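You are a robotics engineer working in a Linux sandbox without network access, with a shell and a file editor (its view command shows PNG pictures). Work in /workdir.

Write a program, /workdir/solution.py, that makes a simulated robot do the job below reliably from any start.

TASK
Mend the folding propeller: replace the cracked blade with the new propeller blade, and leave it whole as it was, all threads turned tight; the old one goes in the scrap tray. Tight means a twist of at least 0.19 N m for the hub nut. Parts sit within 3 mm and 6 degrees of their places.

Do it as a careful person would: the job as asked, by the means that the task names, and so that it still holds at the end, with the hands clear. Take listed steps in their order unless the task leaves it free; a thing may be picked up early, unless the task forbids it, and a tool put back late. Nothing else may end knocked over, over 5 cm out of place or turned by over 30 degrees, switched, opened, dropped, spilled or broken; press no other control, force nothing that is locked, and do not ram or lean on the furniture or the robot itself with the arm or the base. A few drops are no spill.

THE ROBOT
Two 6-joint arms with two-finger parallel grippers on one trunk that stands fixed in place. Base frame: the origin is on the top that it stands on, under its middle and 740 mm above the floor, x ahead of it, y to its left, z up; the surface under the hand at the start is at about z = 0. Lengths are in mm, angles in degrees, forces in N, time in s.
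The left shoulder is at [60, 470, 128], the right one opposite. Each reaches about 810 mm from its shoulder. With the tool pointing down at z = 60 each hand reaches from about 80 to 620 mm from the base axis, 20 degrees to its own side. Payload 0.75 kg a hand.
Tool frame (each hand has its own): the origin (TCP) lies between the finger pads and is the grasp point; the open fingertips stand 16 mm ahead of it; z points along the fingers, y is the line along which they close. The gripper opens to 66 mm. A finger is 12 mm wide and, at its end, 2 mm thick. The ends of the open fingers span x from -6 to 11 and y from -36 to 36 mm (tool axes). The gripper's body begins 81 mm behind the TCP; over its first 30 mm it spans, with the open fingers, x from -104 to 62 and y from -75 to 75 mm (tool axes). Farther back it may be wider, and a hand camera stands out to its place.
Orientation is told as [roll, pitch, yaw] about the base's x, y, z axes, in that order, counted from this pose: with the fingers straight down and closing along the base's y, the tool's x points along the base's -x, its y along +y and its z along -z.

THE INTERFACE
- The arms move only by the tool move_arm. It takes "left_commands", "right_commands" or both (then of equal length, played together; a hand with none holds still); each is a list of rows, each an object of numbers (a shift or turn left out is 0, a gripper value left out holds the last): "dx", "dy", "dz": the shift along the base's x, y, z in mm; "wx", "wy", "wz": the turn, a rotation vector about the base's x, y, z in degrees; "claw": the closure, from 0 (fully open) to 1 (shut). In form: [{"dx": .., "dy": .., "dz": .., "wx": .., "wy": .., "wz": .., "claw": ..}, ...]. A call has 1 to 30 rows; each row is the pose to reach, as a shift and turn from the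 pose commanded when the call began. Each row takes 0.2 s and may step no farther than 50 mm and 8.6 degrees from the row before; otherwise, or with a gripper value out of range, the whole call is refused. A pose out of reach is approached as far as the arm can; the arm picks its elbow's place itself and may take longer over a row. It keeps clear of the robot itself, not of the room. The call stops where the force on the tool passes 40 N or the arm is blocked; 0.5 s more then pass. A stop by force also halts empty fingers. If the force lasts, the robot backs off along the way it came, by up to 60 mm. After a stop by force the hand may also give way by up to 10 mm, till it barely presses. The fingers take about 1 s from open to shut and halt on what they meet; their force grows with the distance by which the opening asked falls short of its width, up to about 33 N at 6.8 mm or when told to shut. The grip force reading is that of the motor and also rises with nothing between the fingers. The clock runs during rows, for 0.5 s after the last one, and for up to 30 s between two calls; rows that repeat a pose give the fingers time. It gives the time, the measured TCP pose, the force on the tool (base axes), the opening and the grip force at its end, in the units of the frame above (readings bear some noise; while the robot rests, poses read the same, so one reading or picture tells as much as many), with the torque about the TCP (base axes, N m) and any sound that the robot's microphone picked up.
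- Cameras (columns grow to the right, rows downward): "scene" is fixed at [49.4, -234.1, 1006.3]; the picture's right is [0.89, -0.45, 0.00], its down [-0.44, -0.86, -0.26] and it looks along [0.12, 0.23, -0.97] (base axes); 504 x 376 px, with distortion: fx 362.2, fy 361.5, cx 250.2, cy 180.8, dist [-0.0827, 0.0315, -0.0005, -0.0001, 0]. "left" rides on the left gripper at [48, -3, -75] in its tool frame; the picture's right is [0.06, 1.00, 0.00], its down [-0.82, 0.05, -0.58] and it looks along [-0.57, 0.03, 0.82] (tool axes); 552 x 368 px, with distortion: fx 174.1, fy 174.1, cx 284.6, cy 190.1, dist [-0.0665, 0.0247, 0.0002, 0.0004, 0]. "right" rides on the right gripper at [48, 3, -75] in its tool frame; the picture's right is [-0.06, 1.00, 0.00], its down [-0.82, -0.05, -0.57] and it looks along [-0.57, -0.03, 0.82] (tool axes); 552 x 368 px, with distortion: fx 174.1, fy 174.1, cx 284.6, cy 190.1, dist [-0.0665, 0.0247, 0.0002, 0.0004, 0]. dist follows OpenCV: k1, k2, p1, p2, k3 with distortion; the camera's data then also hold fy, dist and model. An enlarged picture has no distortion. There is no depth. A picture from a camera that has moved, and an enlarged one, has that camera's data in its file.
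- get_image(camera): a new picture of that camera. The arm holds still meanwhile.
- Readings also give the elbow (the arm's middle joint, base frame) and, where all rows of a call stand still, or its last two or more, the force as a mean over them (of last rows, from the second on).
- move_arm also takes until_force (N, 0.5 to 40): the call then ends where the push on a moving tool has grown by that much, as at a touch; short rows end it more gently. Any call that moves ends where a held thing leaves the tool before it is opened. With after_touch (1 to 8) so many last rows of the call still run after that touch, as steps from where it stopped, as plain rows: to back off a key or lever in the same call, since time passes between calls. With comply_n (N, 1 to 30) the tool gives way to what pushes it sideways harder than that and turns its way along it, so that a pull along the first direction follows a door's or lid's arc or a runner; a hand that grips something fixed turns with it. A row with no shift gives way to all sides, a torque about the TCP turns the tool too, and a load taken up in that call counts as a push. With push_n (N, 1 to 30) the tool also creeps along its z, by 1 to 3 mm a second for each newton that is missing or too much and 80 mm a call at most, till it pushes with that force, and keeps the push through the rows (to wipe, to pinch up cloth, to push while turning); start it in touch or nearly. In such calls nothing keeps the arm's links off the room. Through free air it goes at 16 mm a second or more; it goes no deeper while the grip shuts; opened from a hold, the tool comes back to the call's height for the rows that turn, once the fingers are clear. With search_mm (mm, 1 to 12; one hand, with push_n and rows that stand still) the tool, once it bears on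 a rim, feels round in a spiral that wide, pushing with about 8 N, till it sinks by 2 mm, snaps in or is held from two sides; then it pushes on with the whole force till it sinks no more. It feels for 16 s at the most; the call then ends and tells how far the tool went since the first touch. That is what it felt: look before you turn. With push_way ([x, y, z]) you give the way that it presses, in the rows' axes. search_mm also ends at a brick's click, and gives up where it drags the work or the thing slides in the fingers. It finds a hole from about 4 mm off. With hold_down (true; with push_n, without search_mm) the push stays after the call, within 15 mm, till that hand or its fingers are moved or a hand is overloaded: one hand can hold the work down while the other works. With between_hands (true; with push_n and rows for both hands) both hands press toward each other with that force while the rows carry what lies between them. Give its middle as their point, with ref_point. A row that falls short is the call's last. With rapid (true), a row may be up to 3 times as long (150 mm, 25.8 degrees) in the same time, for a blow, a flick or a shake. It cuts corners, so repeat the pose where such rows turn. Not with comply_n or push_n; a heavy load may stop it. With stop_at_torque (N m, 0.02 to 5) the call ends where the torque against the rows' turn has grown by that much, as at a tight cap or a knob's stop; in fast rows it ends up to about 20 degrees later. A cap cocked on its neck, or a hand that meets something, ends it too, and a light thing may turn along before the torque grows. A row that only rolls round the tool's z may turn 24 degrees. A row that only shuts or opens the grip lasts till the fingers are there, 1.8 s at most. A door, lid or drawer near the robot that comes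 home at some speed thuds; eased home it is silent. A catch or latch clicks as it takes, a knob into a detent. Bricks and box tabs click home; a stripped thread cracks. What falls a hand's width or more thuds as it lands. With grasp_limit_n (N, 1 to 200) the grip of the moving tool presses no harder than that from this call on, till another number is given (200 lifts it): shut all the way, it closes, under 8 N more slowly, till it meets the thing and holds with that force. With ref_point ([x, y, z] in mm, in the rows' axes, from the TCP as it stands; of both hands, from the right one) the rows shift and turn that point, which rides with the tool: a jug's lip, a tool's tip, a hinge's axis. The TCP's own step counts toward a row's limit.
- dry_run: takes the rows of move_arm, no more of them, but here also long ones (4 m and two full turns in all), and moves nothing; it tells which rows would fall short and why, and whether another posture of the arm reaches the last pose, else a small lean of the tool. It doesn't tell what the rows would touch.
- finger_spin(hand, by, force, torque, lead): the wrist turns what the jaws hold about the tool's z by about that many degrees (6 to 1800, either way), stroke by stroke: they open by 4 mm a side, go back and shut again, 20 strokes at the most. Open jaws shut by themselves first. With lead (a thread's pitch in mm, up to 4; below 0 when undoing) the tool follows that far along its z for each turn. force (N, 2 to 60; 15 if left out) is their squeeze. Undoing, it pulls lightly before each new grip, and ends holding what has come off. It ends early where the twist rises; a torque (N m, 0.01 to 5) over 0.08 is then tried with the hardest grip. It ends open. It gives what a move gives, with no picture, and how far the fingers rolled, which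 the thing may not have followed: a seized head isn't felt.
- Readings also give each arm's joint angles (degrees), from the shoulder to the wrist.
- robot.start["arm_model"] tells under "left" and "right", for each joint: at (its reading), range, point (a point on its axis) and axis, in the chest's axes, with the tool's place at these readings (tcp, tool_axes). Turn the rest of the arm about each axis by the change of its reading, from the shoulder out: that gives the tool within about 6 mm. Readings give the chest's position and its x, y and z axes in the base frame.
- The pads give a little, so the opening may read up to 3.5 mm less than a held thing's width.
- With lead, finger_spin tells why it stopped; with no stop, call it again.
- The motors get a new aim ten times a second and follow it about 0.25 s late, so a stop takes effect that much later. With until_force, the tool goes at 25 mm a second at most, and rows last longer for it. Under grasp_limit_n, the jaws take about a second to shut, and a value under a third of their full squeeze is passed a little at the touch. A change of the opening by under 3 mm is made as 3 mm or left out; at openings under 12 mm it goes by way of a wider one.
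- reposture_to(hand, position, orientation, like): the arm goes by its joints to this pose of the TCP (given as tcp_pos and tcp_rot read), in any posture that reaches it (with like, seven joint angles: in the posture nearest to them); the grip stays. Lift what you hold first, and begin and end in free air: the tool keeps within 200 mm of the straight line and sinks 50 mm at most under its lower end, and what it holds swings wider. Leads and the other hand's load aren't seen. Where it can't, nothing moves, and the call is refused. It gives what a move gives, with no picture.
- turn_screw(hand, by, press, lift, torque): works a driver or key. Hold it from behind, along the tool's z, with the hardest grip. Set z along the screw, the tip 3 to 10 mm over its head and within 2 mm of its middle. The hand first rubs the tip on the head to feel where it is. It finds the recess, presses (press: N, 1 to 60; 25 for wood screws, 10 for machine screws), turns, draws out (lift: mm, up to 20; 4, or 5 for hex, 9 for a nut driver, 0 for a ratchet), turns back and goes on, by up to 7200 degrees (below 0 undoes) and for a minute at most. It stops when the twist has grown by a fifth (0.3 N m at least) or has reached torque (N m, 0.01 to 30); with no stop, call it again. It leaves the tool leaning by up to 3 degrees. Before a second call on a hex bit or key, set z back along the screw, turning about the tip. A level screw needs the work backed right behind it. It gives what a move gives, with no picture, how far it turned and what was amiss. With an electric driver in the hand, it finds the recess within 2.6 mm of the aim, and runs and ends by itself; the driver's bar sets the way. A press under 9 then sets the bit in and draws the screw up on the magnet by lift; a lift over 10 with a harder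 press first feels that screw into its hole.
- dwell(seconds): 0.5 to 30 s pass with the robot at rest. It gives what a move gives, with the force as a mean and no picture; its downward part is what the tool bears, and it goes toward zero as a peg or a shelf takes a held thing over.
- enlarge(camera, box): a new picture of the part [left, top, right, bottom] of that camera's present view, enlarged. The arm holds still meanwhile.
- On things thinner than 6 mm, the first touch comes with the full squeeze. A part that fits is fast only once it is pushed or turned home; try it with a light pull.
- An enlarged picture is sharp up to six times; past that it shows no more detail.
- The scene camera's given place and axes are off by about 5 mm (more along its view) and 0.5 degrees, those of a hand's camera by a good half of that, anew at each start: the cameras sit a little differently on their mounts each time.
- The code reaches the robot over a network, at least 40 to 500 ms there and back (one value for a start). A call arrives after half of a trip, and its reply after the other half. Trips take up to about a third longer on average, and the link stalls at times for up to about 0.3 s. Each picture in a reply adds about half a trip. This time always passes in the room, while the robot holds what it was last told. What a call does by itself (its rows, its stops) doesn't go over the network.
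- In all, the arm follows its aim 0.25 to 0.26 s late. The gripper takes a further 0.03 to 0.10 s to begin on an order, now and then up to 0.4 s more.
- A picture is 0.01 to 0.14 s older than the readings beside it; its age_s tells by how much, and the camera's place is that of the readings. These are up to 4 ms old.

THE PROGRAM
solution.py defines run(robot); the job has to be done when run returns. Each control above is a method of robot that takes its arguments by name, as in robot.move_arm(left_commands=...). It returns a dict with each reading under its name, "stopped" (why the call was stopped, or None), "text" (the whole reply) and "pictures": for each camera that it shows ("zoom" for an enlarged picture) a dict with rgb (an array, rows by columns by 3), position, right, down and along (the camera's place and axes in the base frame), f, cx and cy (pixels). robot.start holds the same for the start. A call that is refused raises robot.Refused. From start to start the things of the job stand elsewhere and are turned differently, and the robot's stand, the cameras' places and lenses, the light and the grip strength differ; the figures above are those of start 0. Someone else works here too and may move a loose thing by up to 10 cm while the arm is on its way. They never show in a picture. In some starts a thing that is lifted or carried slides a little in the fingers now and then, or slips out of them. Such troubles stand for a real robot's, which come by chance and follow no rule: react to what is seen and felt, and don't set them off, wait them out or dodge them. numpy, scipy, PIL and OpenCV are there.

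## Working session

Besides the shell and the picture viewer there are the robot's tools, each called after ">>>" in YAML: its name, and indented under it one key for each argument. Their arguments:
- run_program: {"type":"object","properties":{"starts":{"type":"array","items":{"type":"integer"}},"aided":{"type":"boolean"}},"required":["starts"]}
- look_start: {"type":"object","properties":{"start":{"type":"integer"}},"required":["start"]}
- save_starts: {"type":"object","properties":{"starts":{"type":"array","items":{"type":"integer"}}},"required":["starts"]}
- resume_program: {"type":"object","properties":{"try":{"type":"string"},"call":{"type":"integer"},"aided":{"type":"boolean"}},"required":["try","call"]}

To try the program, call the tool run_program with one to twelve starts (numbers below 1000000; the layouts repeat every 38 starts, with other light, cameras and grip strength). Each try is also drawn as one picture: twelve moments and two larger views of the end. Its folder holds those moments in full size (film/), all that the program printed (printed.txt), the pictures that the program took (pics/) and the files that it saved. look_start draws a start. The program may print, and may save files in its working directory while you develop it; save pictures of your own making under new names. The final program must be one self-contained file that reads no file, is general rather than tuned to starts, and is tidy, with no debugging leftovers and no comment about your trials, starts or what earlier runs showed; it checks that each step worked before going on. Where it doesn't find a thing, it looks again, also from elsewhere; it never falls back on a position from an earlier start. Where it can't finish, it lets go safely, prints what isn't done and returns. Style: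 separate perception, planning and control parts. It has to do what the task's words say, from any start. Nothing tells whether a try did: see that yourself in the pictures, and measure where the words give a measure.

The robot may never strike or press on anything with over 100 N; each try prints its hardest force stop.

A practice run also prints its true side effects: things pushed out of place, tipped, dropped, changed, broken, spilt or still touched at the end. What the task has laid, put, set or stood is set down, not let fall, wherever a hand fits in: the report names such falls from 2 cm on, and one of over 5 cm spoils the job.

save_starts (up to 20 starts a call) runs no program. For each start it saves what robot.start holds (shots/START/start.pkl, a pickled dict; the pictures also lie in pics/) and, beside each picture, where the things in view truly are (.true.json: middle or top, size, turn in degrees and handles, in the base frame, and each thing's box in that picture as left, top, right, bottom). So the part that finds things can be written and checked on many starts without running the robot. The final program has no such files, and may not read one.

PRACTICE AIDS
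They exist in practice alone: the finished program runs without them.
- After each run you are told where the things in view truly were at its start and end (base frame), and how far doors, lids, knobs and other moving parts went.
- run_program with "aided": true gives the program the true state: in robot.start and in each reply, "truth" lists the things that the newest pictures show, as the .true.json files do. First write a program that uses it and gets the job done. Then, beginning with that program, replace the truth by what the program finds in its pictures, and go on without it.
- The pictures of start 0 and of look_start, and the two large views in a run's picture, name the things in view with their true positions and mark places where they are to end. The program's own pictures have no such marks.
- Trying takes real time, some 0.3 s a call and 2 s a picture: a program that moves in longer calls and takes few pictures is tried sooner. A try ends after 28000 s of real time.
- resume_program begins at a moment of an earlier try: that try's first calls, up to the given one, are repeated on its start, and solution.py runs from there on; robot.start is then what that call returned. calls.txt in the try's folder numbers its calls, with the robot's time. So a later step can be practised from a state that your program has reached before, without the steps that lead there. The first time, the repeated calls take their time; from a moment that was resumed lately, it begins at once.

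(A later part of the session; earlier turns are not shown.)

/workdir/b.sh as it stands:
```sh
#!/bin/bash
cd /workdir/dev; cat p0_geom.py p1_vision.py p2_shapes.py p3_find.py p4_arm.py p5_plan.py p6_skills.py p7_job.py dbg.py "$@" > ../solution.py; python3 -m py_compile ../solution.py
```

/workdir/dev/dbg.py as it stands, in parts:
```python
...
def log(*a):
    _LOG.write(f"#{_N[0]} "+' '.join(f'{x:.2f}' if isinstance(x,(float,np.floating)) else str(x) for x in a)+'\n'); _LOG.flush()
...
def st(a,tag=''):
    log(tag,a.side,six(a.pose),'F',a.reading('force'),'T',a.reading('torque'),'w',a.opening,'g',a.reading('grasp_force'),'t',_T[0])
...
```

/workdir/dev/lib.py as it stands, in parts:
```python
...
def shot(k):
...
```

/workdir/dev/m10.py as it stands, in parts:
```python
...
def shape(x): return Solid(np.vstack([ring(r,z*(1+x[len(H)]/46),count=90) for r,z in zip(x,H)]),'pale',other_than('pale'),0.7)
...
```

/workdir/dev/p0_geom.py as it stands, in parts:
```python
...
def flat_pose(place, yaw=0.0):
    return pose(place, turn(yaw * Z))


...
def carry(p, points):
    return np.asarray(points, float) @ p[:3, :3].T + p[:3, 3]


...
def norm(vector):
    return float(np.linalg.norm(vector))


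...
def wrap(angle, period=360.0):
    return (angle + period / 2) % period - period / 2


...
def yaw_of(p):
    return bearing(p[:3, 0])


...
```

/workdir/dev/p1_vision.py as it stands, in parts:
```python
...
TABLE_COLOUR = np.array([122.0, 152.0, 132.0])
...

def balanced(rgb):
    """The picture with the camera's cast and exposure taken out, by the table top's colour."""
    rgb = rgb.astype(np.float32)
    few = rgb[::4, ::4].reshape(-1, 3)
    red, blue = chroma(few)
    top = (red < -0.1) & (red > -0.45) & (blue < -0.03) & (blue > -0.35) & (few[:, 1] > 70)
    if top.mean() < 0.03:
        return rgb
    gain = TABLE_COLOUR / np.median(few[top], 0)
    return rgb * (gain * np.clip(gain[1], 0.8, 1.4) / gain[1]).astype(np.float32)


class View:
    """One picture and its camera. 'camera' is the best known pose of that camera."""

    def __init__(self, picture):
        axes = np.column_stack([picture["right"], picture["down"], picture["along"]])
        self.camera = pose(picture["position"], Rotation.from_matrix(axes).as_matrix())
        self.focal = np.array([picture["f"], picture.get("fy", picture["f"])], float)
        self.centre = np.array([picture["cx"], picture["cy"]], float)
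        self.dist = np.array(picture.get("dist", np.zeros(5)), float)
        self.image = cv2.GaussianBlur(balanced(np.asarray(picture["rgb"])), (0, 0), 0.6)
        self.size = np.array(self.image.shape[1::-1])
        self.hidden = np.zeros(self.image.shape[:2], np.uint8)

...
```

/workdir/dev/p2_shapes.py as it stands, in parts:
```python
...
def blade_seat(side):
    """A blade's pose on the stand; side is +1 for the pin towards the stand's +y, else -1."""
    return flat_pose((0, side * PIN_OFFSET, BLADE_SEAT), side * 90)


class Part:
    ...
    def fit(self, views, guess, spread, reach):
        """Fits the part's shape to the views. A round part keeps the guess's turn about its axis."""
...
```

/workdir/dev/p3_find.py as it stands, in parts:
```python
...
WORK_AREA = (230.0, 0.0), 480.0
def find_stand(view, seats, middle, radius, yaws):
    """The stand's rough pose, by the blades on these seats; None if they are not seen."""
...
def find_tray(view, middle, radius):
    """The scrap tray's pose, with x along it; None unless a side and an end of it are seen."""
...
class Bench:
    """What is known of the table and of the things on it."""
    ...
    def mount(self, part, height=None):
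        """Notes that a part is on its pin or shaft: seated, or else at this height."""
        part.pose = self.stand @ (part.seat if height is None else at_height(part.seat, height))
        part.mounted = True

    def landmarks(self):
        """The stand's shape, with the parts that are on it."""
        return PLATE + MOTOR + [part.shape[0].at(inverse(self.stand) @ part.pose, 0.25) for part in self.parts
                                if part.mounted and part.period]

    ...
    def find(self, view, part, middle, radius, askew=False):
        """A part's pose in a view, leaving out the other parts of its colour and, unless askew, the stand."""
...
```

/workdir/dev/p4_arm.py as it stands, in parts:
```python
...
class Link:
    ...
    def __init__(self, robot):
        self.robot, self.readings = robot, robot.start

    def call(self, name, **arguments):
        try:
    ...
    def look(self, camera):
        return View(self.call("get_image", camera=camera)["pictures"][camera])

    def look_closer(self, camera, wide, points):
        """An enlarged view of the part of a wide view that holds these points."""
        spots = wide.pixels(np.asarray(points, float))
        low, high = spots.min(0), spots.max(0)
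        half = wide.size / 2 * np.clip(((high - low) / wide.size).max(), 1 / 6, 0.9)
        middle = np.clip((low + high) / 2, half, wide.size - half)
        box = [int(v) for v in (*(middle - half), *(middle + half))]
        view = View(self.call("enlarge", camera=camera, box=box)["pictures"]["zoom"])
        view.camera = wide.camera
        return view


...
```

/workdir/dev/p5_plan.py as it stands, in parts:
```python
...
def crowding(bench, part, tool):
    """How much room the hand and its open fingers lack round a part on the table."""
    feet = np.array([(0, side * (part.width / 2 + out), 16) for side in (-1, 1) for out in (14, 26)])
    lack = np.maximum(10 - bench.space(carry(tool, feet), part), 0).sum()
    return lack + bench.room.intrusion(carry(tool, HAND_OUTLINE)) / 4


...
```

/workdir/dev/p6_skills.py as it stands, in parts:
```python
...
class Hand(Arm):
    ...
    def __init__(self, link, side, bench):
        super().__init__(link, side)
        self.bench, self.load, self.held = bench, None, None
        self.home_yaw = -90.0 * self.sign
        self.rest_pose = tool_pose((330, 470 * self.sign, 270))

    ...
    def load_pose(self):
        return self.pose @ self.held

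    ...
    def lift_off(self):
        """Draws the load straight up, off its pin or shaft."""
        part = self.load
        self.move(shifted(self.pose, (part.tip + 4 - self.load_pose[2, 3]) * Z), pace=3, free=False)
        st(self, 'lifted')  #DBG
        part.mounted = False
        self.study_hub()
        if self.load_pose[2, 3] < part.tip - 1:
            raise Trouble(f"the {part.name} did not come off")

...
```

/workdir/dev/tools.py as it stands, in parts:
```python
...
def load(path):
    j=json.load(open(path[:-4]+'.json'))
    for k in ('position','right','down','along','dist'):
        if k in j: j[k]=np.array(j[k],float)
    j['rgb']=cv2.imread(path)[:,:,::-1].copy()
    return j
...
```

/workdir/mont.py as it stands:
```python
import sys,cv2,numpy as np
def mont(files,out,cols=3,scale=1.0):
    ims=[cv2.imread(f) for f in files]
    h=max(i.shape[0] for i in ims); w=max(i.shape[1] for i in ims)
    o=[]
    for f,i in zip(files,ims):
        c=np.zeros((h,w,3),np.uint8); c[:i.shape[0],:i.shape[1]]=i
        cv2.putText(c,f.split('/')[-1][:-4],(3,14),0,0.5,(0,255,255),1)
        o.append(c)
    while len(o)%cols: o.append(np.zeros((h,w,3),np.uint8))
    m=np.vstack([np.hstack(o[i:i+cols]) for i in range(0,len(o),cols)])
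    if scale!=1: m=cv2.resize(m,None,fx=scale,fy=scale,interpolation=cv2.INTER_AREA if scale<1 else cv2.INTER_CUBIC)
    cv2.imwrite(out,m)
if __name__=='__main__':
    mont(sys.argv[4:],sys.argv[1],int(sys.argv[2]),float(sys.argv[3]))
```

View /tmp/m.png

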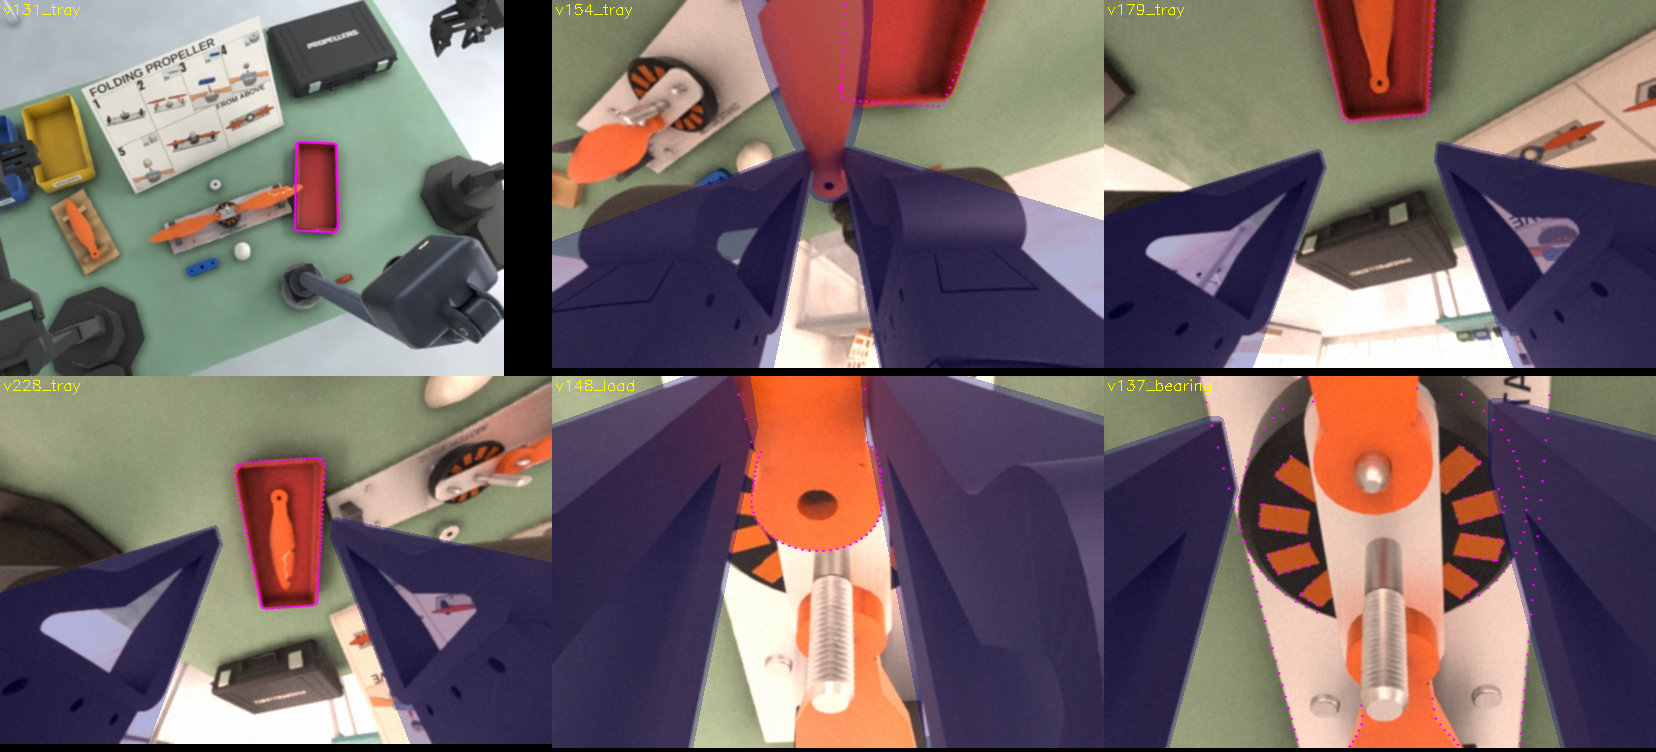

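```bash
cd /workdir; ls shots | wc -l; ls shots | tr '\n' ' '; cat > /tmp/wb.py <<'E'
import pickle,glob,numpy as np,cv2
def chroma(rgb):
    logs = np.log(rgb + 6.0)
    return logs[..., 0] - logs[..., 1], logs[..., 2] - logs[..., 1]
np.set_printoptions(precision=2,suppress=True,linewidth=200)
rows=[]
def one(tag,rgb):
    few=cv2.resize(rgb.astype(np.float32),None,fx=.25,fy=.25,interpolation=cv2.INTER_AREA).reshape(-1,3)
    r,b=chroma(few); g=-r-b
    m=(g>0.2)&(g<0.6)&(abs(r-b+0.08)<0.55)&(few[:,1]>60)
    H,xe,ye=np.histogram2d(r[m],b[m],bins=[np.arange(-0.6,0.3,0.02),np.arange(-0.6,0.3,0.02)])
    H=cv2.GaussianBlur(H,(0,0),1.5); i,j=np.unravel_index(H.argmax(),H.shape)
    n=m&(np.hypot(r-xe[i]-.01,b-ye[j]-.01)<0.08)
    c=np.median(few[n],0); rows.append((tag,np.r_[chroma(c),c[1],m.mean(),n.mean()]))
for f in sorted(glob.glob('shots/*/start.pkl')):
    s=pickle.load(open(f,'rb'))
    for k,v in s['pictures'].items(): one(f.split('/')[1]+k,np.asarray(v['rgb']))
A=np.array([r[1] for r in rows])
for k in ('scene','left','right'):
    B=np.array([r[1] for r in rows if r[0].endswith(k)])
    print(k,len(B)); print(np.percentile(np.c_[B,B[:,0]-B[:,1],-B[:,0]-B[:,1]],[0,5,25,50,75,95,100],axis=0))
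for t,r in rows:
    if r[0]>-0.11 or r[0]<-0.35 or r[1]>-0.02 or r[1]<-0.3: print(t,r)
E
python3 /tmp/wb.py
```

```text
40
0 1 10 11 12 13 14 15 16 17 18 19 2 20 21 22 23 24 25 26 27 28 29 3 30 31 32 33 34 35 36 37 38 39 4 5 6 7 8 9 scene 40
[[ -0.27  -0.21 112.44   0.14   0.12  -0.2    0.32]
 [ -0.27  -0.18 118.9    0.22   0.2   -0.15   0.33]
 [ -0.25  -0.16 125.11   0.27   0.25  -0.11   0.35]
 [ -0.23  -0.15 132.81   0.28   0.27  -0.08   0.37]
 [ -0.21  -0.13 142.58   0.3    0.3   -0.05   0.39]
 [ -0.18  -0.11 158.38   0.36   0.34  -0.01   0.41]
 [ -0.16  -0.06 166.5    0.38   0.36   0.03   0.42]]
left 40
[[ -0.3   -0.22 110.44   0.22   0.19  -0.21   0.29]
 [ -0.27  -0.18 123.15   0.24   0.21  -0.16   0.31]
 [ -0.23  -0.15 133.44   0.31   0.28  -0.12   0.34]
 [ -0.22  -0.14 144.2    0.34   0.31  -0.09   0.35]
 [ -0.2   -0.11 161.84   0.36   0.34  -0.04   0.37]
 [ -0.19  -0.08 175.05   0.38   0.36  -0.01   0.4 ]
 [ -0.18  -0.07 197.75   0.41   0.4    0.02   0.42]]
right 40
[[ -0.28  -0.24 121.75   0.18   0.16  -0.19   0.3 ]
 [ -0.26  -0.2  126.05   0.2    0.19  -0.17   0.33]
 [ -0.24  -0.17 132.91   0.26   0.24  -0.11   0.35]
 [ -0.22  -0.15 143.92   0.32   0.3   -0.07   0.36]
 [ -0.2   -0.12 155.33   0.34   0.32  -0.03   0.38]
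 [ -0.17  -0.09 160.87   0.39   0.37   0.03   0.4 ]
 [ -0.05  -0.09 179.06   0.41   0.39   0.19   0.4 ]]
18right [ -0.05  -0.24 126.75   0.25   0.24]
```

>>> save_starts:
  starts: [40,41,42,43,44,45,46,47,48,49,50,51,52,53,54,55,56,57,58,59]

```text
shots/40: start.pkl, pics/000_scene.true.json, pics/000_right.true.json, pics/000_left.true.json
shots/41: start.pkl, pics/000_scene.true.json, pics/000_right.true.json, pics/000_left.true.json
shots/42: start.pkl, pics/000_scene.true.json, pics/000_right.true.json, pics/000_left.true.json
shots/43: start.pkl, pics/000_scene.true.json, pics/000_right.true.json, pics/000_left.true.json
shots/44: start.pkl, pics/000_scene.true.json, pics/000_right.true.json, pics/000_left.true.json
shots/45: start.pkl, pics/000_scene.true.json, pics/000_right.true.json, pics/000_left.true.json
shots/46: start.pkl, pics/000_scene.true.json, pics/000_right.true.json, pics/000_left.true.json
shots/47: start.pkl, pics/000_scene.true.json, pics/000_right.true.json, pics/000_left.true.json
shots/48: start.pkl, pics/000_scene.true.json, pics/000_right.true.json, pics/000_left.true.json
shots/49: start.pkl, pics/000_scene.true.json, pics/000_right.true.json, pics/000_left.true.json
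shots/50: start.pkl, pics/000_scene.true.json, pics/000_right.true.json, pics/000_left.true.json
shots/51: start.pkl, pics/000_scene.true.json, pics/000_right.true.json, pics/000_left.true.json
shots/52: start.pkl, pics/000_scene.true.json, pics/000_right.true.json, pics/000_left.true.json
shots/53: start.pkl, pics/000_scene.true.json, pics/000_right.true.json, pics/000_left.true.json
shots/54: start.pkl, pics/000_scene.true.json, pics/000_right.true.json, pics/000_left.true.json
shots/55: start.pkl, pics/000_scene.true.json, pics/000_right.true.json, pics/000_left.true.json
shots/56: start.pkl, pics/000_scene.true.json, pics/000_right.true.json, pics/000_left.true.json
shots/57: start.pkl, pics/000_scene.true.json, pics/000_right.true.json, pics/000_left.true.json
shots/58: start.pkl, pics/000_scene.true.json, pics/000_right.true.json, pics/000_left.true.json
shots/59: start.pkl, pics/000_scene.true.json, pics/000_right.true.json, pics/000_left.true.json
```

>>> save_starts:
  starts: [60,61,62,63,64,65,66,67,68,69,70,71,72,73,74,75,76,77,78,79]

```text
shots/60: start.pkl, pics/000_scene.true.json, pics/000_right.true.json, pics/000_left.true.json
shots/61: start.pkl, pics/000_scene.true.json, pics/000_right.true.json, pics/000_left.true.json
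shots/62: start.pkl, pics/000_scene.true.json, pics/000_right.true.json, pics/000_left.true.json
shots/63: start.pkl, pics/000_scene.true.json, pics/000_right.true.json, pics/000_left.true.json
shots/64: start.pkl, pics/000_scene.true.json, pics/000_right.true.json, pics/000_left.true.json
shots/65: start.pkl, pics/000_scene.true.json, pics/000_right.true.json, pics/000_left.true.json
shots/66: start.pkl, pics/000_scene.true.json, pics/000_right.true.json, pics/000_left.true.json
shots/67: start.pkl, pics/000_scene.true.json, pics/000_right.true.json, pics/000_left.true.json
shots/68: start.pkl, pics/000_scene.true.json, pics/000_right.true.json, pics/000_left.true.json
shots/69: start.pkl, pics/000_scene.true.json, pics/000_right.true.json, pics/000_left.true.json
shots/70: start.pkl, pics/000_scene.true.json, pics/000_right.true.json, pics/000_left.true.json
shots/71: start.pkl, pics/000_scene.true.json, pics/000_right.true.json, pics/000_left.true.json
shots/72: start.pkl, pics/000_scene.true.json, pics/000_right.true.json, pics/000_left.true.json
shots/73: start.pkl, pics/000_scene.true.json, pics/000_right.true.json, pics/000_left.true.json
shots/74: start.pkl, pics/000_scene.true.json, pics/000_right.true.json, pics/000_left.true.json
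shots/75: start.pkl, pics/000_scene.true.json, pics/000_right.true.json, pics/000_left.true.json
shots/76: start.pkl, pics/000_scene.true.json, pics/000_right.true.json, pics/000_left.true.json
shots/77: start.pkl, pics/000_scene.true.json, pics/000_right.true.json, pics/000_left.true.json
shots/78: start.pkl, pics/000_scene.true.json, pics/000_right.true.json, pics/000_left.true.json
shots/79: start.pkl, pics/000_scene.true.json, pics/000_right.true.json, pics/000_left.true.json
```

>>> save_starts:
  starts: [80,81,82,83,84,85,86,87,88,89,90,91,92,93,94,95,96,97,98,99]

```text
shots/80: start.pkl, pics/000_scene.true.json, pics/000_right.true.json, pics/000_left.true.json
shots/81: start.pkl, pics/000_scene.true.json, pics/000_right.true.json, pics/000_left.true.json
shots/82: start.pkl, pics/000_scene.true.json, pics/000_right.true.json, pics/000_left.true.json
shots/83: start.pkl, pics/000_scene.true.json, pics/000_right.true.json, pics/000_left.true.json
shots/84: start.pkl, pics/000_scene.true.json, pics/000_right.true.json, pics/000_left.true.json
shots/85: start.pkl, pics/000_scene.true.json, pics/000_right.true.json, pics/000_left.true.json
shots/86: start.pkl, pics/000_scene.true.json, pics/000_right.true.json, pics/000_left.true.json
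shots/87: start.pkl, pics/000_scene.true.json, pics/000_right.true.json, pics/000_left.true.json
shots/88: start.pkl, pics/000_scene.true.json, pics/000_right.true.json, pics/000_left.true.json
shots/89: start.pkl, pics/000_scene.true.json, pics/000_right.true.json, pics/000_left.true.json
shots/90: start.pkl, pics/000_scene.true.json, pics/000_right.true.json, pics/000_left.true.json
shots/91: start.pkl, pics/000_scene.true.json, pics/000_right.true.json, pics/000_left.true.json
shots/92: start.pkl, pics/000_scene.true.json, pics/000_right.true.json, pics/000_left.true.json
shots/93: start.pkl, pics/000_scene.true.json, pics/000_right.true.json, pics/000_left.true.json
shots/94: start.pkl, pics/000_scene.true.json, pics/000_right.true.json, pics/000_left.true.json
shots/95: start.pkl, pics/000_scene.true.json, pics/000_right.true.json, pics/000_left.true.json
shots/96: start.pkl, pics/000_scene.true.json, pics/000_right.true.json, pics/000_left.true.json
shots/97: start.pkl, pics/000_scene.true.json, pics/000_right.true.json, pics/000_left.true.json
shots/98: start.pkl, pics/000_scene.true.json, pics/000_right.true.json, pics/000_left.true.json
shots/99: start.pkl, pics/000_scene.true.json, pics/000_right.true.json, pics/000_left.true.json
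```

```bash
cd /workdir; cat > /tmp/wb.py <<'E'
import pickle,glob,numpy as np,cv2
def chroma(rgb):
    logs = np.log(rgb + 6.0)
    return logs[..., 0] - logs[..., 1], logs[..., 2] - logs[..., 1]
np.set_printoptions(precision=2,suppress=True,linewidth=200)
rows=[]
def one(tag,rgb):
    few = cv2.blur(np.asarray(rgb, np.float32), (4, 4))[::4, ::4].reshape(-1, 3)
    red, blue = chroma(few)
    green = np.where((np.abs(red - blue) < 0.6) & (few[:, 1] > 60), -red - blue, -1)
    m=np.abs(green - np.percentile(green, 92)) < 0.06
    c=np.median(few[m],0)
    g=rgb[...,1].astype(np.float32); hp=g-cv2.blur(g,(3,3))
    mm=cv2.erode(cv2.resize(m.reshape(g[::4,::4].shape).astype(np.uint8),g.shape[::-1],interpolation=cv2.INTER_NEAREST),np.ones((7,7)))>0
    gs=cv2.GaussianBlur(g,(0,0),0.6); g2=cv2.GaussianBlur(g,(0,0),2)
    a=np.hypot(*np.gradient(gs)); b=np.hypot(*np.gradient(g2))
    rows.append((tag,np.r_[chroma(c),c[1],m.mean(),np.median(np.abs(hp[mm]))*1.5,np.percentile(a,99.5)/np.percentile(b,99.5),(rgb.max(-1)>250).mean()]))
for f in sorted(glob.glob('shots/*/start.pkl')):
    s=pickle.load(open(f,'rb'))
    for k,v in s['pictures'].items(): one(f.split('/')[1]+k,np.asarray(v['rgb']))
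for k in ('scene','left','right'):
    R=[r for r in rows if r[0].endswith(k)]
    B=np.array([r[1] for r in R])
    print(k,len(B)); print(np.percentile(B,[0,5,25,50,75,95,100],axis=0))
    med=np.median(B,0); mad=np.median(abs(B-med),0)*1.5
    for t,r in R:
        if (abs(r-med)/mad)[[0,1,2,4,5]].max()>2.8: print('   ',t,r)
E
python3 /tmp/wb.py
```

```text
scene 100
[[ -0.37  -0.23  90.81   0.13   0.5    1.87   0.  ]
 [ -0.28  -0.21 112.74   0.16   0.67   1.97   0.  ]
 [ -0.24  -0.17 124.59   0.22   0.83   2.07   0.  ]
 [ -0.23  -0.15 132.56   0.24   1.     2.2    0.  ]
 [ -0.21  -0.12 139.83   0.27   1.33   2.33   0.02]
 [ -0.18  -0.1  158.32   0.31   1.83   2.52   0.07]
 [ -0.16  -0.06 190.94   0.34   2.     2.64   0.13]]
    30scene [ -0.23  -0.14 166.31   0.24   1.5    2.36   0.13]
    40scene [ -0.22  -0.13 171.31   0.26   1.33   1.99   0.05]
    51scene [-0.18 -0.18 90.81  0.2   1.83  2.05  0.1 ]
    62scene [ -0.17  -0.23 130.94   0.22   1.17   2.49   0.  ]
    67scene [ -0.2   -0.13 190.94   0.33   1.     2.28   0.08]
    69scene [ -0.24  -0.12 165.38   0.28   1.     2.4    0.08]
    75scene [ -0.37  -0.06 136.75   0.25   0.83   2.11   0.04]
left 100
[[ -0.3   -0.22 110.5    0.19   0.5    1.63   0.  ]
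 [ -0.26  -0.19 123.97   0.23   0.67   1.74   0.  ]
 [ -0.23  -0.16 133.72   0.26   0.83   1.93   0.  ]
 [ -0.22  -0.15 144.72   0.29   1.     2.08   0.02]
 [ -0.2   -0.13 159.7    0.31   1.33   2.23   0.03]
 [ -0.18  -0.1  174.64   0.36   1.83   2.43   0.09]
 [ -0.16  -0.08 197.12   0.38   2.     2.59   0.15]]
    15left [ -0.3   -0.09 166.44   0.35   0.67   2.08   0.03]
    7left [ -0.23  -0.12 197.12   0.3    0.83   1.87   0.15]
right 100
[[ -0.29  -0.24 102.81   0.17   0.5    1.56   0.  ]
 [ -0.27  -0.21 121.36   0.18   0.5    1.63   0.  ]
 [ -0.24  -0.17 131.06   0.22   0.67   1.79   0.  ]
 [ -0.22  -0.15 139.25   0.23   1.17   1.93   0.03]
 [ -0.2   -0.13 149.39   0.26   1.5    2.08   0.05]
 [ -0.17  -0.1  163.93   0.31   1.83   2.28   0.08]
 [ -0.05  -0.08 181.5    0.35   1.83   2.51   0.14]]
    17right [ -0.19  -0.15 176.19   0.26   1.5    2.02   0.08]
    18right [ -0.05  -0.24 126.88   0.25   1.83   1.62   0.06]
    85right [ -0.23  -0.13 181.5    0.23   1.17   2.13   0.07]
    87right [ -0.25  -0.13 102.81   0.29   1.83   1.72   0.04]
```

```bash
cd /workdir; python3 mont.py /tmp/m.png 3 1 shots/51/pics/000_scene.png shots/75/pics/000_scene.png shots/67/pics/000_scene.png shots/87/pics/000_right.png shots/18/pics/000_right.png shots/7/pics/000_left.png
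```

```text
(no output)
```

View /tmp/m.png

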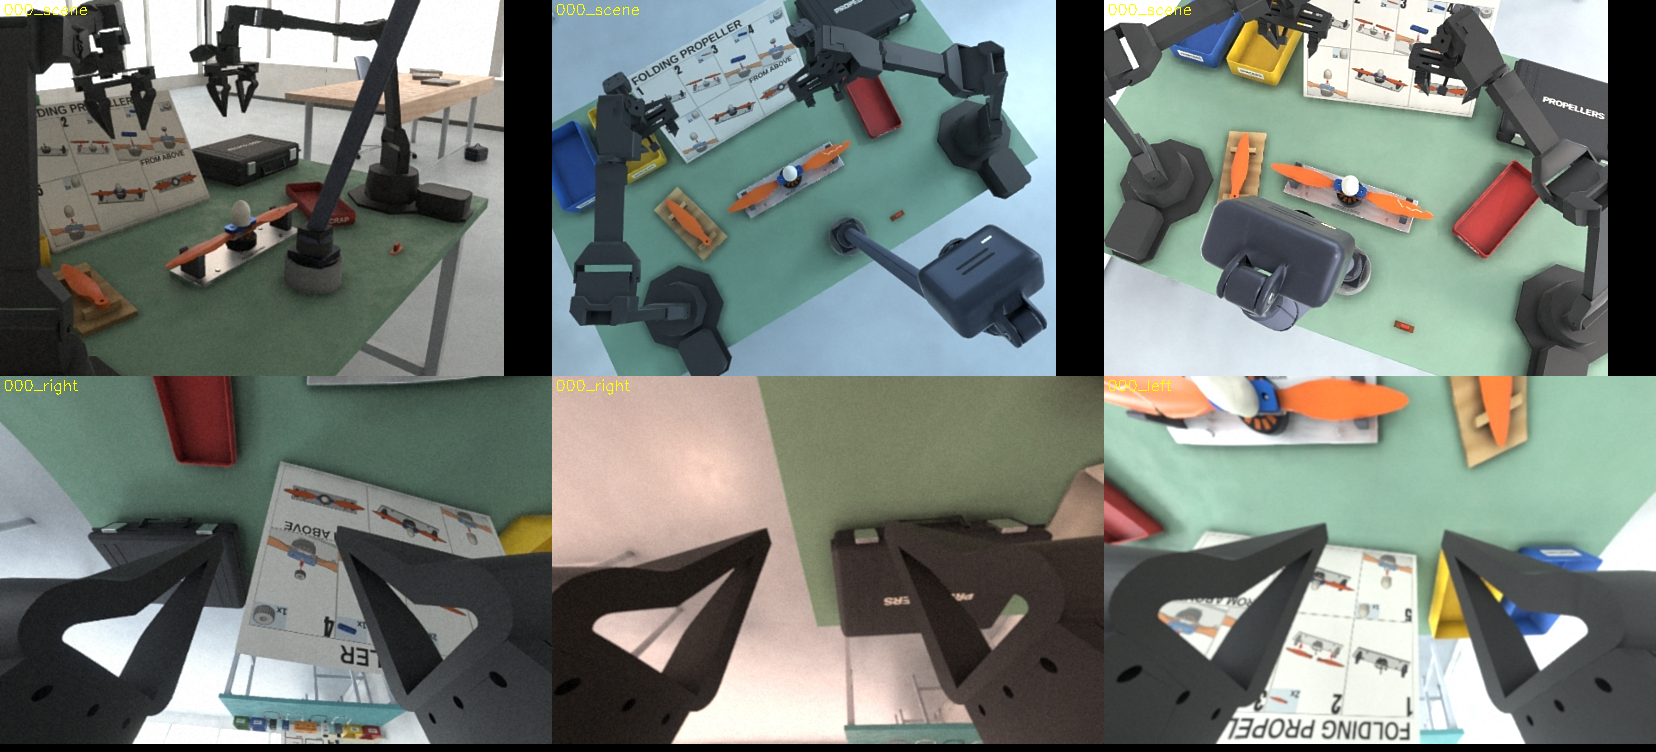

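```bash
cd /workdir/dev; python3 - <<'E'
def sub(f,a,b,n=1):
    s=open(f).read(); assert s.count(a)>=1,(f,a); assert n==0 or s.count(a)==n,(f,a,s.count(a)); open(f,'w').write(s.replace(a,b))
f='p1_vision.py'
sub(f,'''def balanced(rgb):
    """The picture with the camera's cast and exposure taken out, by the table top's colour."""
    rgb = rgb.astype(np.float32)
''','''def camera_gain(picture):
    """The gains that take a camera's cast and exposure out, by the table top: the greenest large area in view."""
    few = cv2.blur(np.asarray(picture["rgb"], np.float32), (4, 4))[::4, ::4].reshape(-1, 3)
    red, blue = chroma(few)
    green = np.where((np.abs(red - blue) < 0.6) & (few[:, 1] > 50), -red - blue, -1)
    return TABLE_COLOUR / np.median(few[np.abs(green - np.percentile(green, 92)) < 0.06], 0)


def balanced(rgb):
    """The picture with what is left of cast and shade taken out, where enough of the table top is in it."""
    rgb = rgb.astype(np.float32)
''')
sub(f,'def __init__(self, picture):','def __init__(self, picture, gain):')
sub(f,'balanced(np.asarray(picture["rgb"]))','balanced(np.asarray(picture["rgb"]) * gain)')
f='p4_arm.py'
sub(f,'''        self.robot, self.readings = robot, robot.start
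''','''        self.robot, self.readings = robot, robot.start
        self.gains = {camera: camera_gain(picture) for camera, picture in robot.start["pictures"].items()}
''')
sub(f,'["pictures"][camera])','["pictures"][camera], self.gains[camera])')
sub(f,'["pictures"]["zoom"])','["pictures"]["zoom"], self.gains[camera])')
sub('p5_plan.py','np.maximum(10 - bench.space','np.maximum(5 - bench.space')
sub('p6_skills.py','(part.tip + 4 - self.load_pose[2, 3])','(part.tip + 9 - self.load_pose[2, 3])')
sub('p6_skills.py','< part.tip - 1:','< part.tip - 2:')
E
cd ..; ./b.sh; cat dev/lib.py; cat dev/t3.py; python3 -c "
import json;print(json.load(open('shots/51/pics/000_scene.true.json')))" | cut -c1-1200
```

```text
import sys,pickle,glob,os,json
for f in sorted(os.path.basename(f) for f in glob.glob('/workdir/dev/p[0-9]*.py')): exec(compile(open(f'/workdir/dev/{f}').read(),f,'exec'))
np.set_printoptions(precision=2, suppress=True, linewidth=190)
def six(p):
    R=p[:3,:3]
    if R[2,2]<0: R=R@FINGERS_DOWN
    return np.r_[p[:3,3],Rotation.from_matrix(R).as_euler('xyz',degrees=True)]
def vload(f):
    d,ps=pickle.load(open(f,'rb')); v=View.__new__(View); v.__dict__=d; v.image=v.image.astype(np.float32); return v,ps
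def draw(view,items,out=None,s=1):
    im=np.clip(view.image,0,255).astype(np.uint8)[:,:,::-1].copy()
    im=cv2.resize(im,None,fx=s,fy=s,interpolation=cv2.INTER_CUBIC)
    for shape,place in items:
        for c in shape:
            pts=c.outline(carry(inverse(place),view.camera[:3,3]))[0]
            if len(pts):
                for u in view.pixels(carry(place,pts)):
                    if abs(u).max()<2000: cv2.circle(im,tuple(np.round(((u+.5)*s-.5)*8).astype(int)),6,(255,0,255),-1,cv2.LINE_AA,3)
    if out: cv2.imwrite(out,im)
    return im
def back(view,px,z):
    p=cv2.undistortPoints(np.array(px,float).reshape(-1,1,2),np.array([[view.focal[0],0,view.centre[0]],[0,view.focal[1],view.centre[1]],[0,0,1]]),view.dist)[:,0]
    d=np.c_[p,np.ones(len(p))]@view.camera[:3,:3].T; o=view.camera[:3,3]
    return o+d*((z-o[2])/d[:,2])[:,None]

VERB=[False]
def log(*a):
    if VERB[0]: print(*a)
def keep(*a): pass
def shot(k):
    s=pickle.load(open(f'/workdir/shots/{k}/start.pkl','rb')); T={}
    for f in glob.glob(f'/workdir/shots/{k}/**/*.true.json',recursive=True):
        J=json.load(open(f)); J=J if isinstance(J,list) else J.get('things',J)
        for t in J:
            if 'centre' in t:
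                n=t['name']
                if n=='propeller blade': n='new' if t['centre'][2]<40 else 'good'
                T[n]=t
    return s,T
exec(open('/workdir/dev/lib.py').read())
import time
VERB[0]=True
for r,m in ((3,(247,-273)),(34,(297,-372)),(28,(195,-254))):
    v,_=vload(glob.glob(f'/workdir/runs/019_start{r}/v*_trayview.pkl')[0]); print(r,m); find_tray(v,m,130)
VERB[0]=False
for k in sorted(map(int,os.listdir('/workdir/shots'))):
    s,T=shot(k); v=View(s['pictures']['scene']); t0=time.time()
    p=find_tray(v,*WORK_AREA); t=T.get('scrap tray')
    if p is None or t is None: VERB[0]=True; find_tray(v,*WORK_AREA); VERB[0]=False
    print(k,None if p is None else (six(p)[:2]-(t['centre'][:2] if t else 0),round(wrap(yaw_of(p)-(t['yaw'] if t else 0)-90,180),1)),t and t['centre'],round(time.time()-t0,1))
{'time_s': 0.0, 'things': [{'name': 'propeller blade', 'centre': [254.0, 292.0, 28.0], 'size': [175.0, 38.0, 8.0], 'yaw': -9.0, 'tilt': 0, 'foot_top_z': [24.0, 32.0], 'box': [60, 264, 109, 309]}, {'name': 'propeller blade', 'centre': [165.0, 103.0, 49.0], 'size': [175.0, 38.0, 8.0], 'yaw': 90.0, 'tilt': 0, 'foot_top_z': [45.0, 53.0], 'box': [165, 232, 237, 269]}, {'name': 'clamp bar', 'centre': [165.0, 0.0, 57.0], 'size': [74.0, 24.0, 9.0], 'yaw': -90.0, 'tilt': 0, 'foot_top_z': [53.0, 62.0], 'box': [224, 216, 256, 234]}, {'name': 'spinner', 'centre': [165.0, 0.0, 85.0], 'size': [36.0, 36.0, 46.0], 'yaw': -90.0, 'tilt': 0, 'foot_top_z': [62.0, 108.0], 'box': [231, 200, 250, 227]}, {'name': 'cracked blade', 'centre': [165.0, -103.0, 49.0], 'size': [175.0, 38.0, 8.0], 'yaw': -90.0, 'tilt': 0, 'foot_top_z': [45.0, 53.0], 'box': [247, 203, 297, 229]}, {'name': 'scrap tray', 'top': [174.0, -297.0, 4.0], 'size': [90.0, 220.0], 'yaw': -128.0}, {'name': 'leaflet', 'centre':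 [521.0, 35.0, 133.0], 'size': [420.0, 193.0, 265.0], 'yaw': -92.0, 'tilt': 0, 'foot_top_z': [0.0, 265.0], 'box': [36, 90, 210, 255]}, {'name': 'blade rest', 'centre': [252.0, 293.0, 12.0], 'size': [90.0, 200.0, 24.0], '
```

```bash
cd /workdir; cat > dev/t4.py <<'E'
exec(open('/workdir/dev/lib.py').read())
from multiprocessing import Pool
def truth(*a): pass
cv2.setNumThreads(1)
def one(k):
    s,T=shot(k); pic=s['pictures']['scene']; v=View(pic,camera_gain(pic)); out=[k,v.camera[:3,3].round()]
    seats=[blade_seat(1), blade_seat(-1)]
    b=Bench(); st=find_stand(v,seats,*WORK_AREA,np.arange(-88,90,4.0))
    hub=T.get('spinner') or T.get('clamp bar')
    bad=False
    if st is None: out.append('NOSTAND'); bad=True; st=flat_pose((*hub['centre'][:2],0))
    else:
        b.stand=st
        for p,q in zip((b.good,b.cracked),seats): p.seat=q; b.mount(p)
        f=fit([v],b.landmarks(),st,[10,10,3,.5,.5,4],8)
        if f.support>0.3: st=f.pose
        e=np.r_[st[:2,3]-hub['centre'][:2],yaw_of(st),f.support]; out+=['stand',e]; bad|=norm(e[:2])>22 or abs(e[2])>4
    b.stand=st
    for p,q in zip((b.good,b.cracked),seats): p.seat=q; b.mount(p)
    p=find_tray(v,*WORK_AREA); t=T.get('scrap tray')
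    if p is None: out.append('NOTRAY'); bad=True
    elif t: e=np.r_[p[:2,3]-t['centre'][:2],wrap(yaw_of(p)-t['yaw']-90,180)]; out+=['tray',e]; bad|=norm(e[:2])>25
    p=b.find(v,b.new,*WORK_AREA); t=T.get('new')
    if p is None: out.append('NONEW'); bad=True
    elif t: e=np.r_[carry(p,[77,0,4])-t['centre'],wrap(yaw_of(p)-t['yaw'])]; out+=['new',e]; bad|=norm(e[:2])>25 or abs(e[3])>10
    return bad,out
with Pool(8) as P:
    R=P.map(one,sorted(map(int,os.listdir('/workdir/shots'))))
for bad,o in R:
    if bad or o[1][2]<600: print('BAD' if bad else '   ',*o)
print(len(R))
E
nproc; time python3 dev/t4.py
```

```text
2
BAD 2 [-240. -249. 1331.] stand [-5.83 16.58  0.29  0.69] tray [-3.6  17.99  0.43] new [  -1.68   26.98  -20.99 -179.27]
BAD 6 [ -96. -234. 1078.] stand [ 0.11  2.97 -0.18  0.73] tray [ 1.33  6.41 -0.83] new [  1.71  10.6  -19.8  178.6 ]
BAD 8 [-250.  703.  680.] NOSTAND new [  2.74 -14.27 -13.82   1.12]
BAD 15 [-440. -733. 1514.] stand [ 0.35 -2.61  0.11  0.57] tray [ 4.81 -3.23  0.78] new [ -4.21  -0.57   0.94 178.33]
BAD 26 [ -572. -1204.  1008.] stand [-12.3   17.36   0.08   0.54] tray [-14.09  19.48   0.32] new [-25.13  19.09  -0.39 174.32]
BAD 35 [-334. -502.  800.] stand [-2.96 13.01  0.45  0.57] tray [ 5.28 15.21  0.17] new [ 13.39  40.86 -13.75  -0.99]
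BAD 39 [-328. -573.  618.] stand [-0.48 10.1   0.54  0.56] tray [ 5.86 13.52  1.41] new [ -6.21  14.13  -4.94 179.63]
BAD 41 [-391. -478.  628.] stand [ -4.83 -11.97   0.25   0.55] tray [ 1.72 -7.48 -0.26] new [ 49.23   7.57 -20.18  15.76]
BAD 42 [-484. -779. 1002.] stand [-0.52  6.79  0.38  0.57] tray [3.05 6.15 0.23] new [-12.01   5.78   1.71 177.78]
BAD 43 [-199.   96. 1010.] stand [-15.16  -2.61  -0.63   0.63] NOTRAY new [-9.83 -2.96 -1.3  -1.07]
BAD 47 [ -429. -1141.  1209.] stand [-0.13 -0.19  0.37  0.56] tray [2.69 1.74 1.41] new [ -6.21   0.72   3.62 177.4 ]
BAD 51 [-363.  620.  419.] NOSTAND tray [ 15.88 -11.2   -0.78] new [ 32.98 -14.43 -10.63   0.75]
BAD 58 [-859. -806. 1200.] stand [-7.99  3.68  0.22  0.54] tray [-6.    3.25  0.54] new [ -50.58    4.01  -23.29 -172.18]
BAD 63 [-599. -548.  915.] stand [20.58  2.03 -0.02  0.54] tray [24.44  3.38 -0.39] new [ -12.59   -3.71  -22.54 -169.73]
BAD 65 [  9. 638. 896.] NOSTAND tray [-2.73  9.58  1.39] new [  2.14  -1.64 -14.98   0.63]
BAD 66 [-120.  -60. 1107.] stand [ 7.09 17.76 -0.12  0.65] tray [ 5.46 19.99 -0.28] new [ 14.24  26.75 -16.14  -1.14]
BAD 75 [ -19.  143. 1081.] stand [ 4.13 -4.32  0.94  0.72] NOTRAY new [-0.26 -3.64  0.91  1.22]
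BAD 76 [-15. 606. 786.] NOSTAND tray [ 6.09 -5.22 -1.12] new [ 5.   -1.82  0.32 -0.2 ]
BAD 83 [ 25. 566. 902.] stand [8.53 4.91 0.23 0.52] tray [12.37 -1.35 -0.05] NONEW
BAD 87 [-167. -203. 1018.] stand [-10.73   2.91   0.19   0.69] tray [-9.37  5.29  0.06] new [ -6.22  13.27 -21.16 178.83]
100
real	3m33.391s
user	6m37.331s
sys	0m8.556s
```

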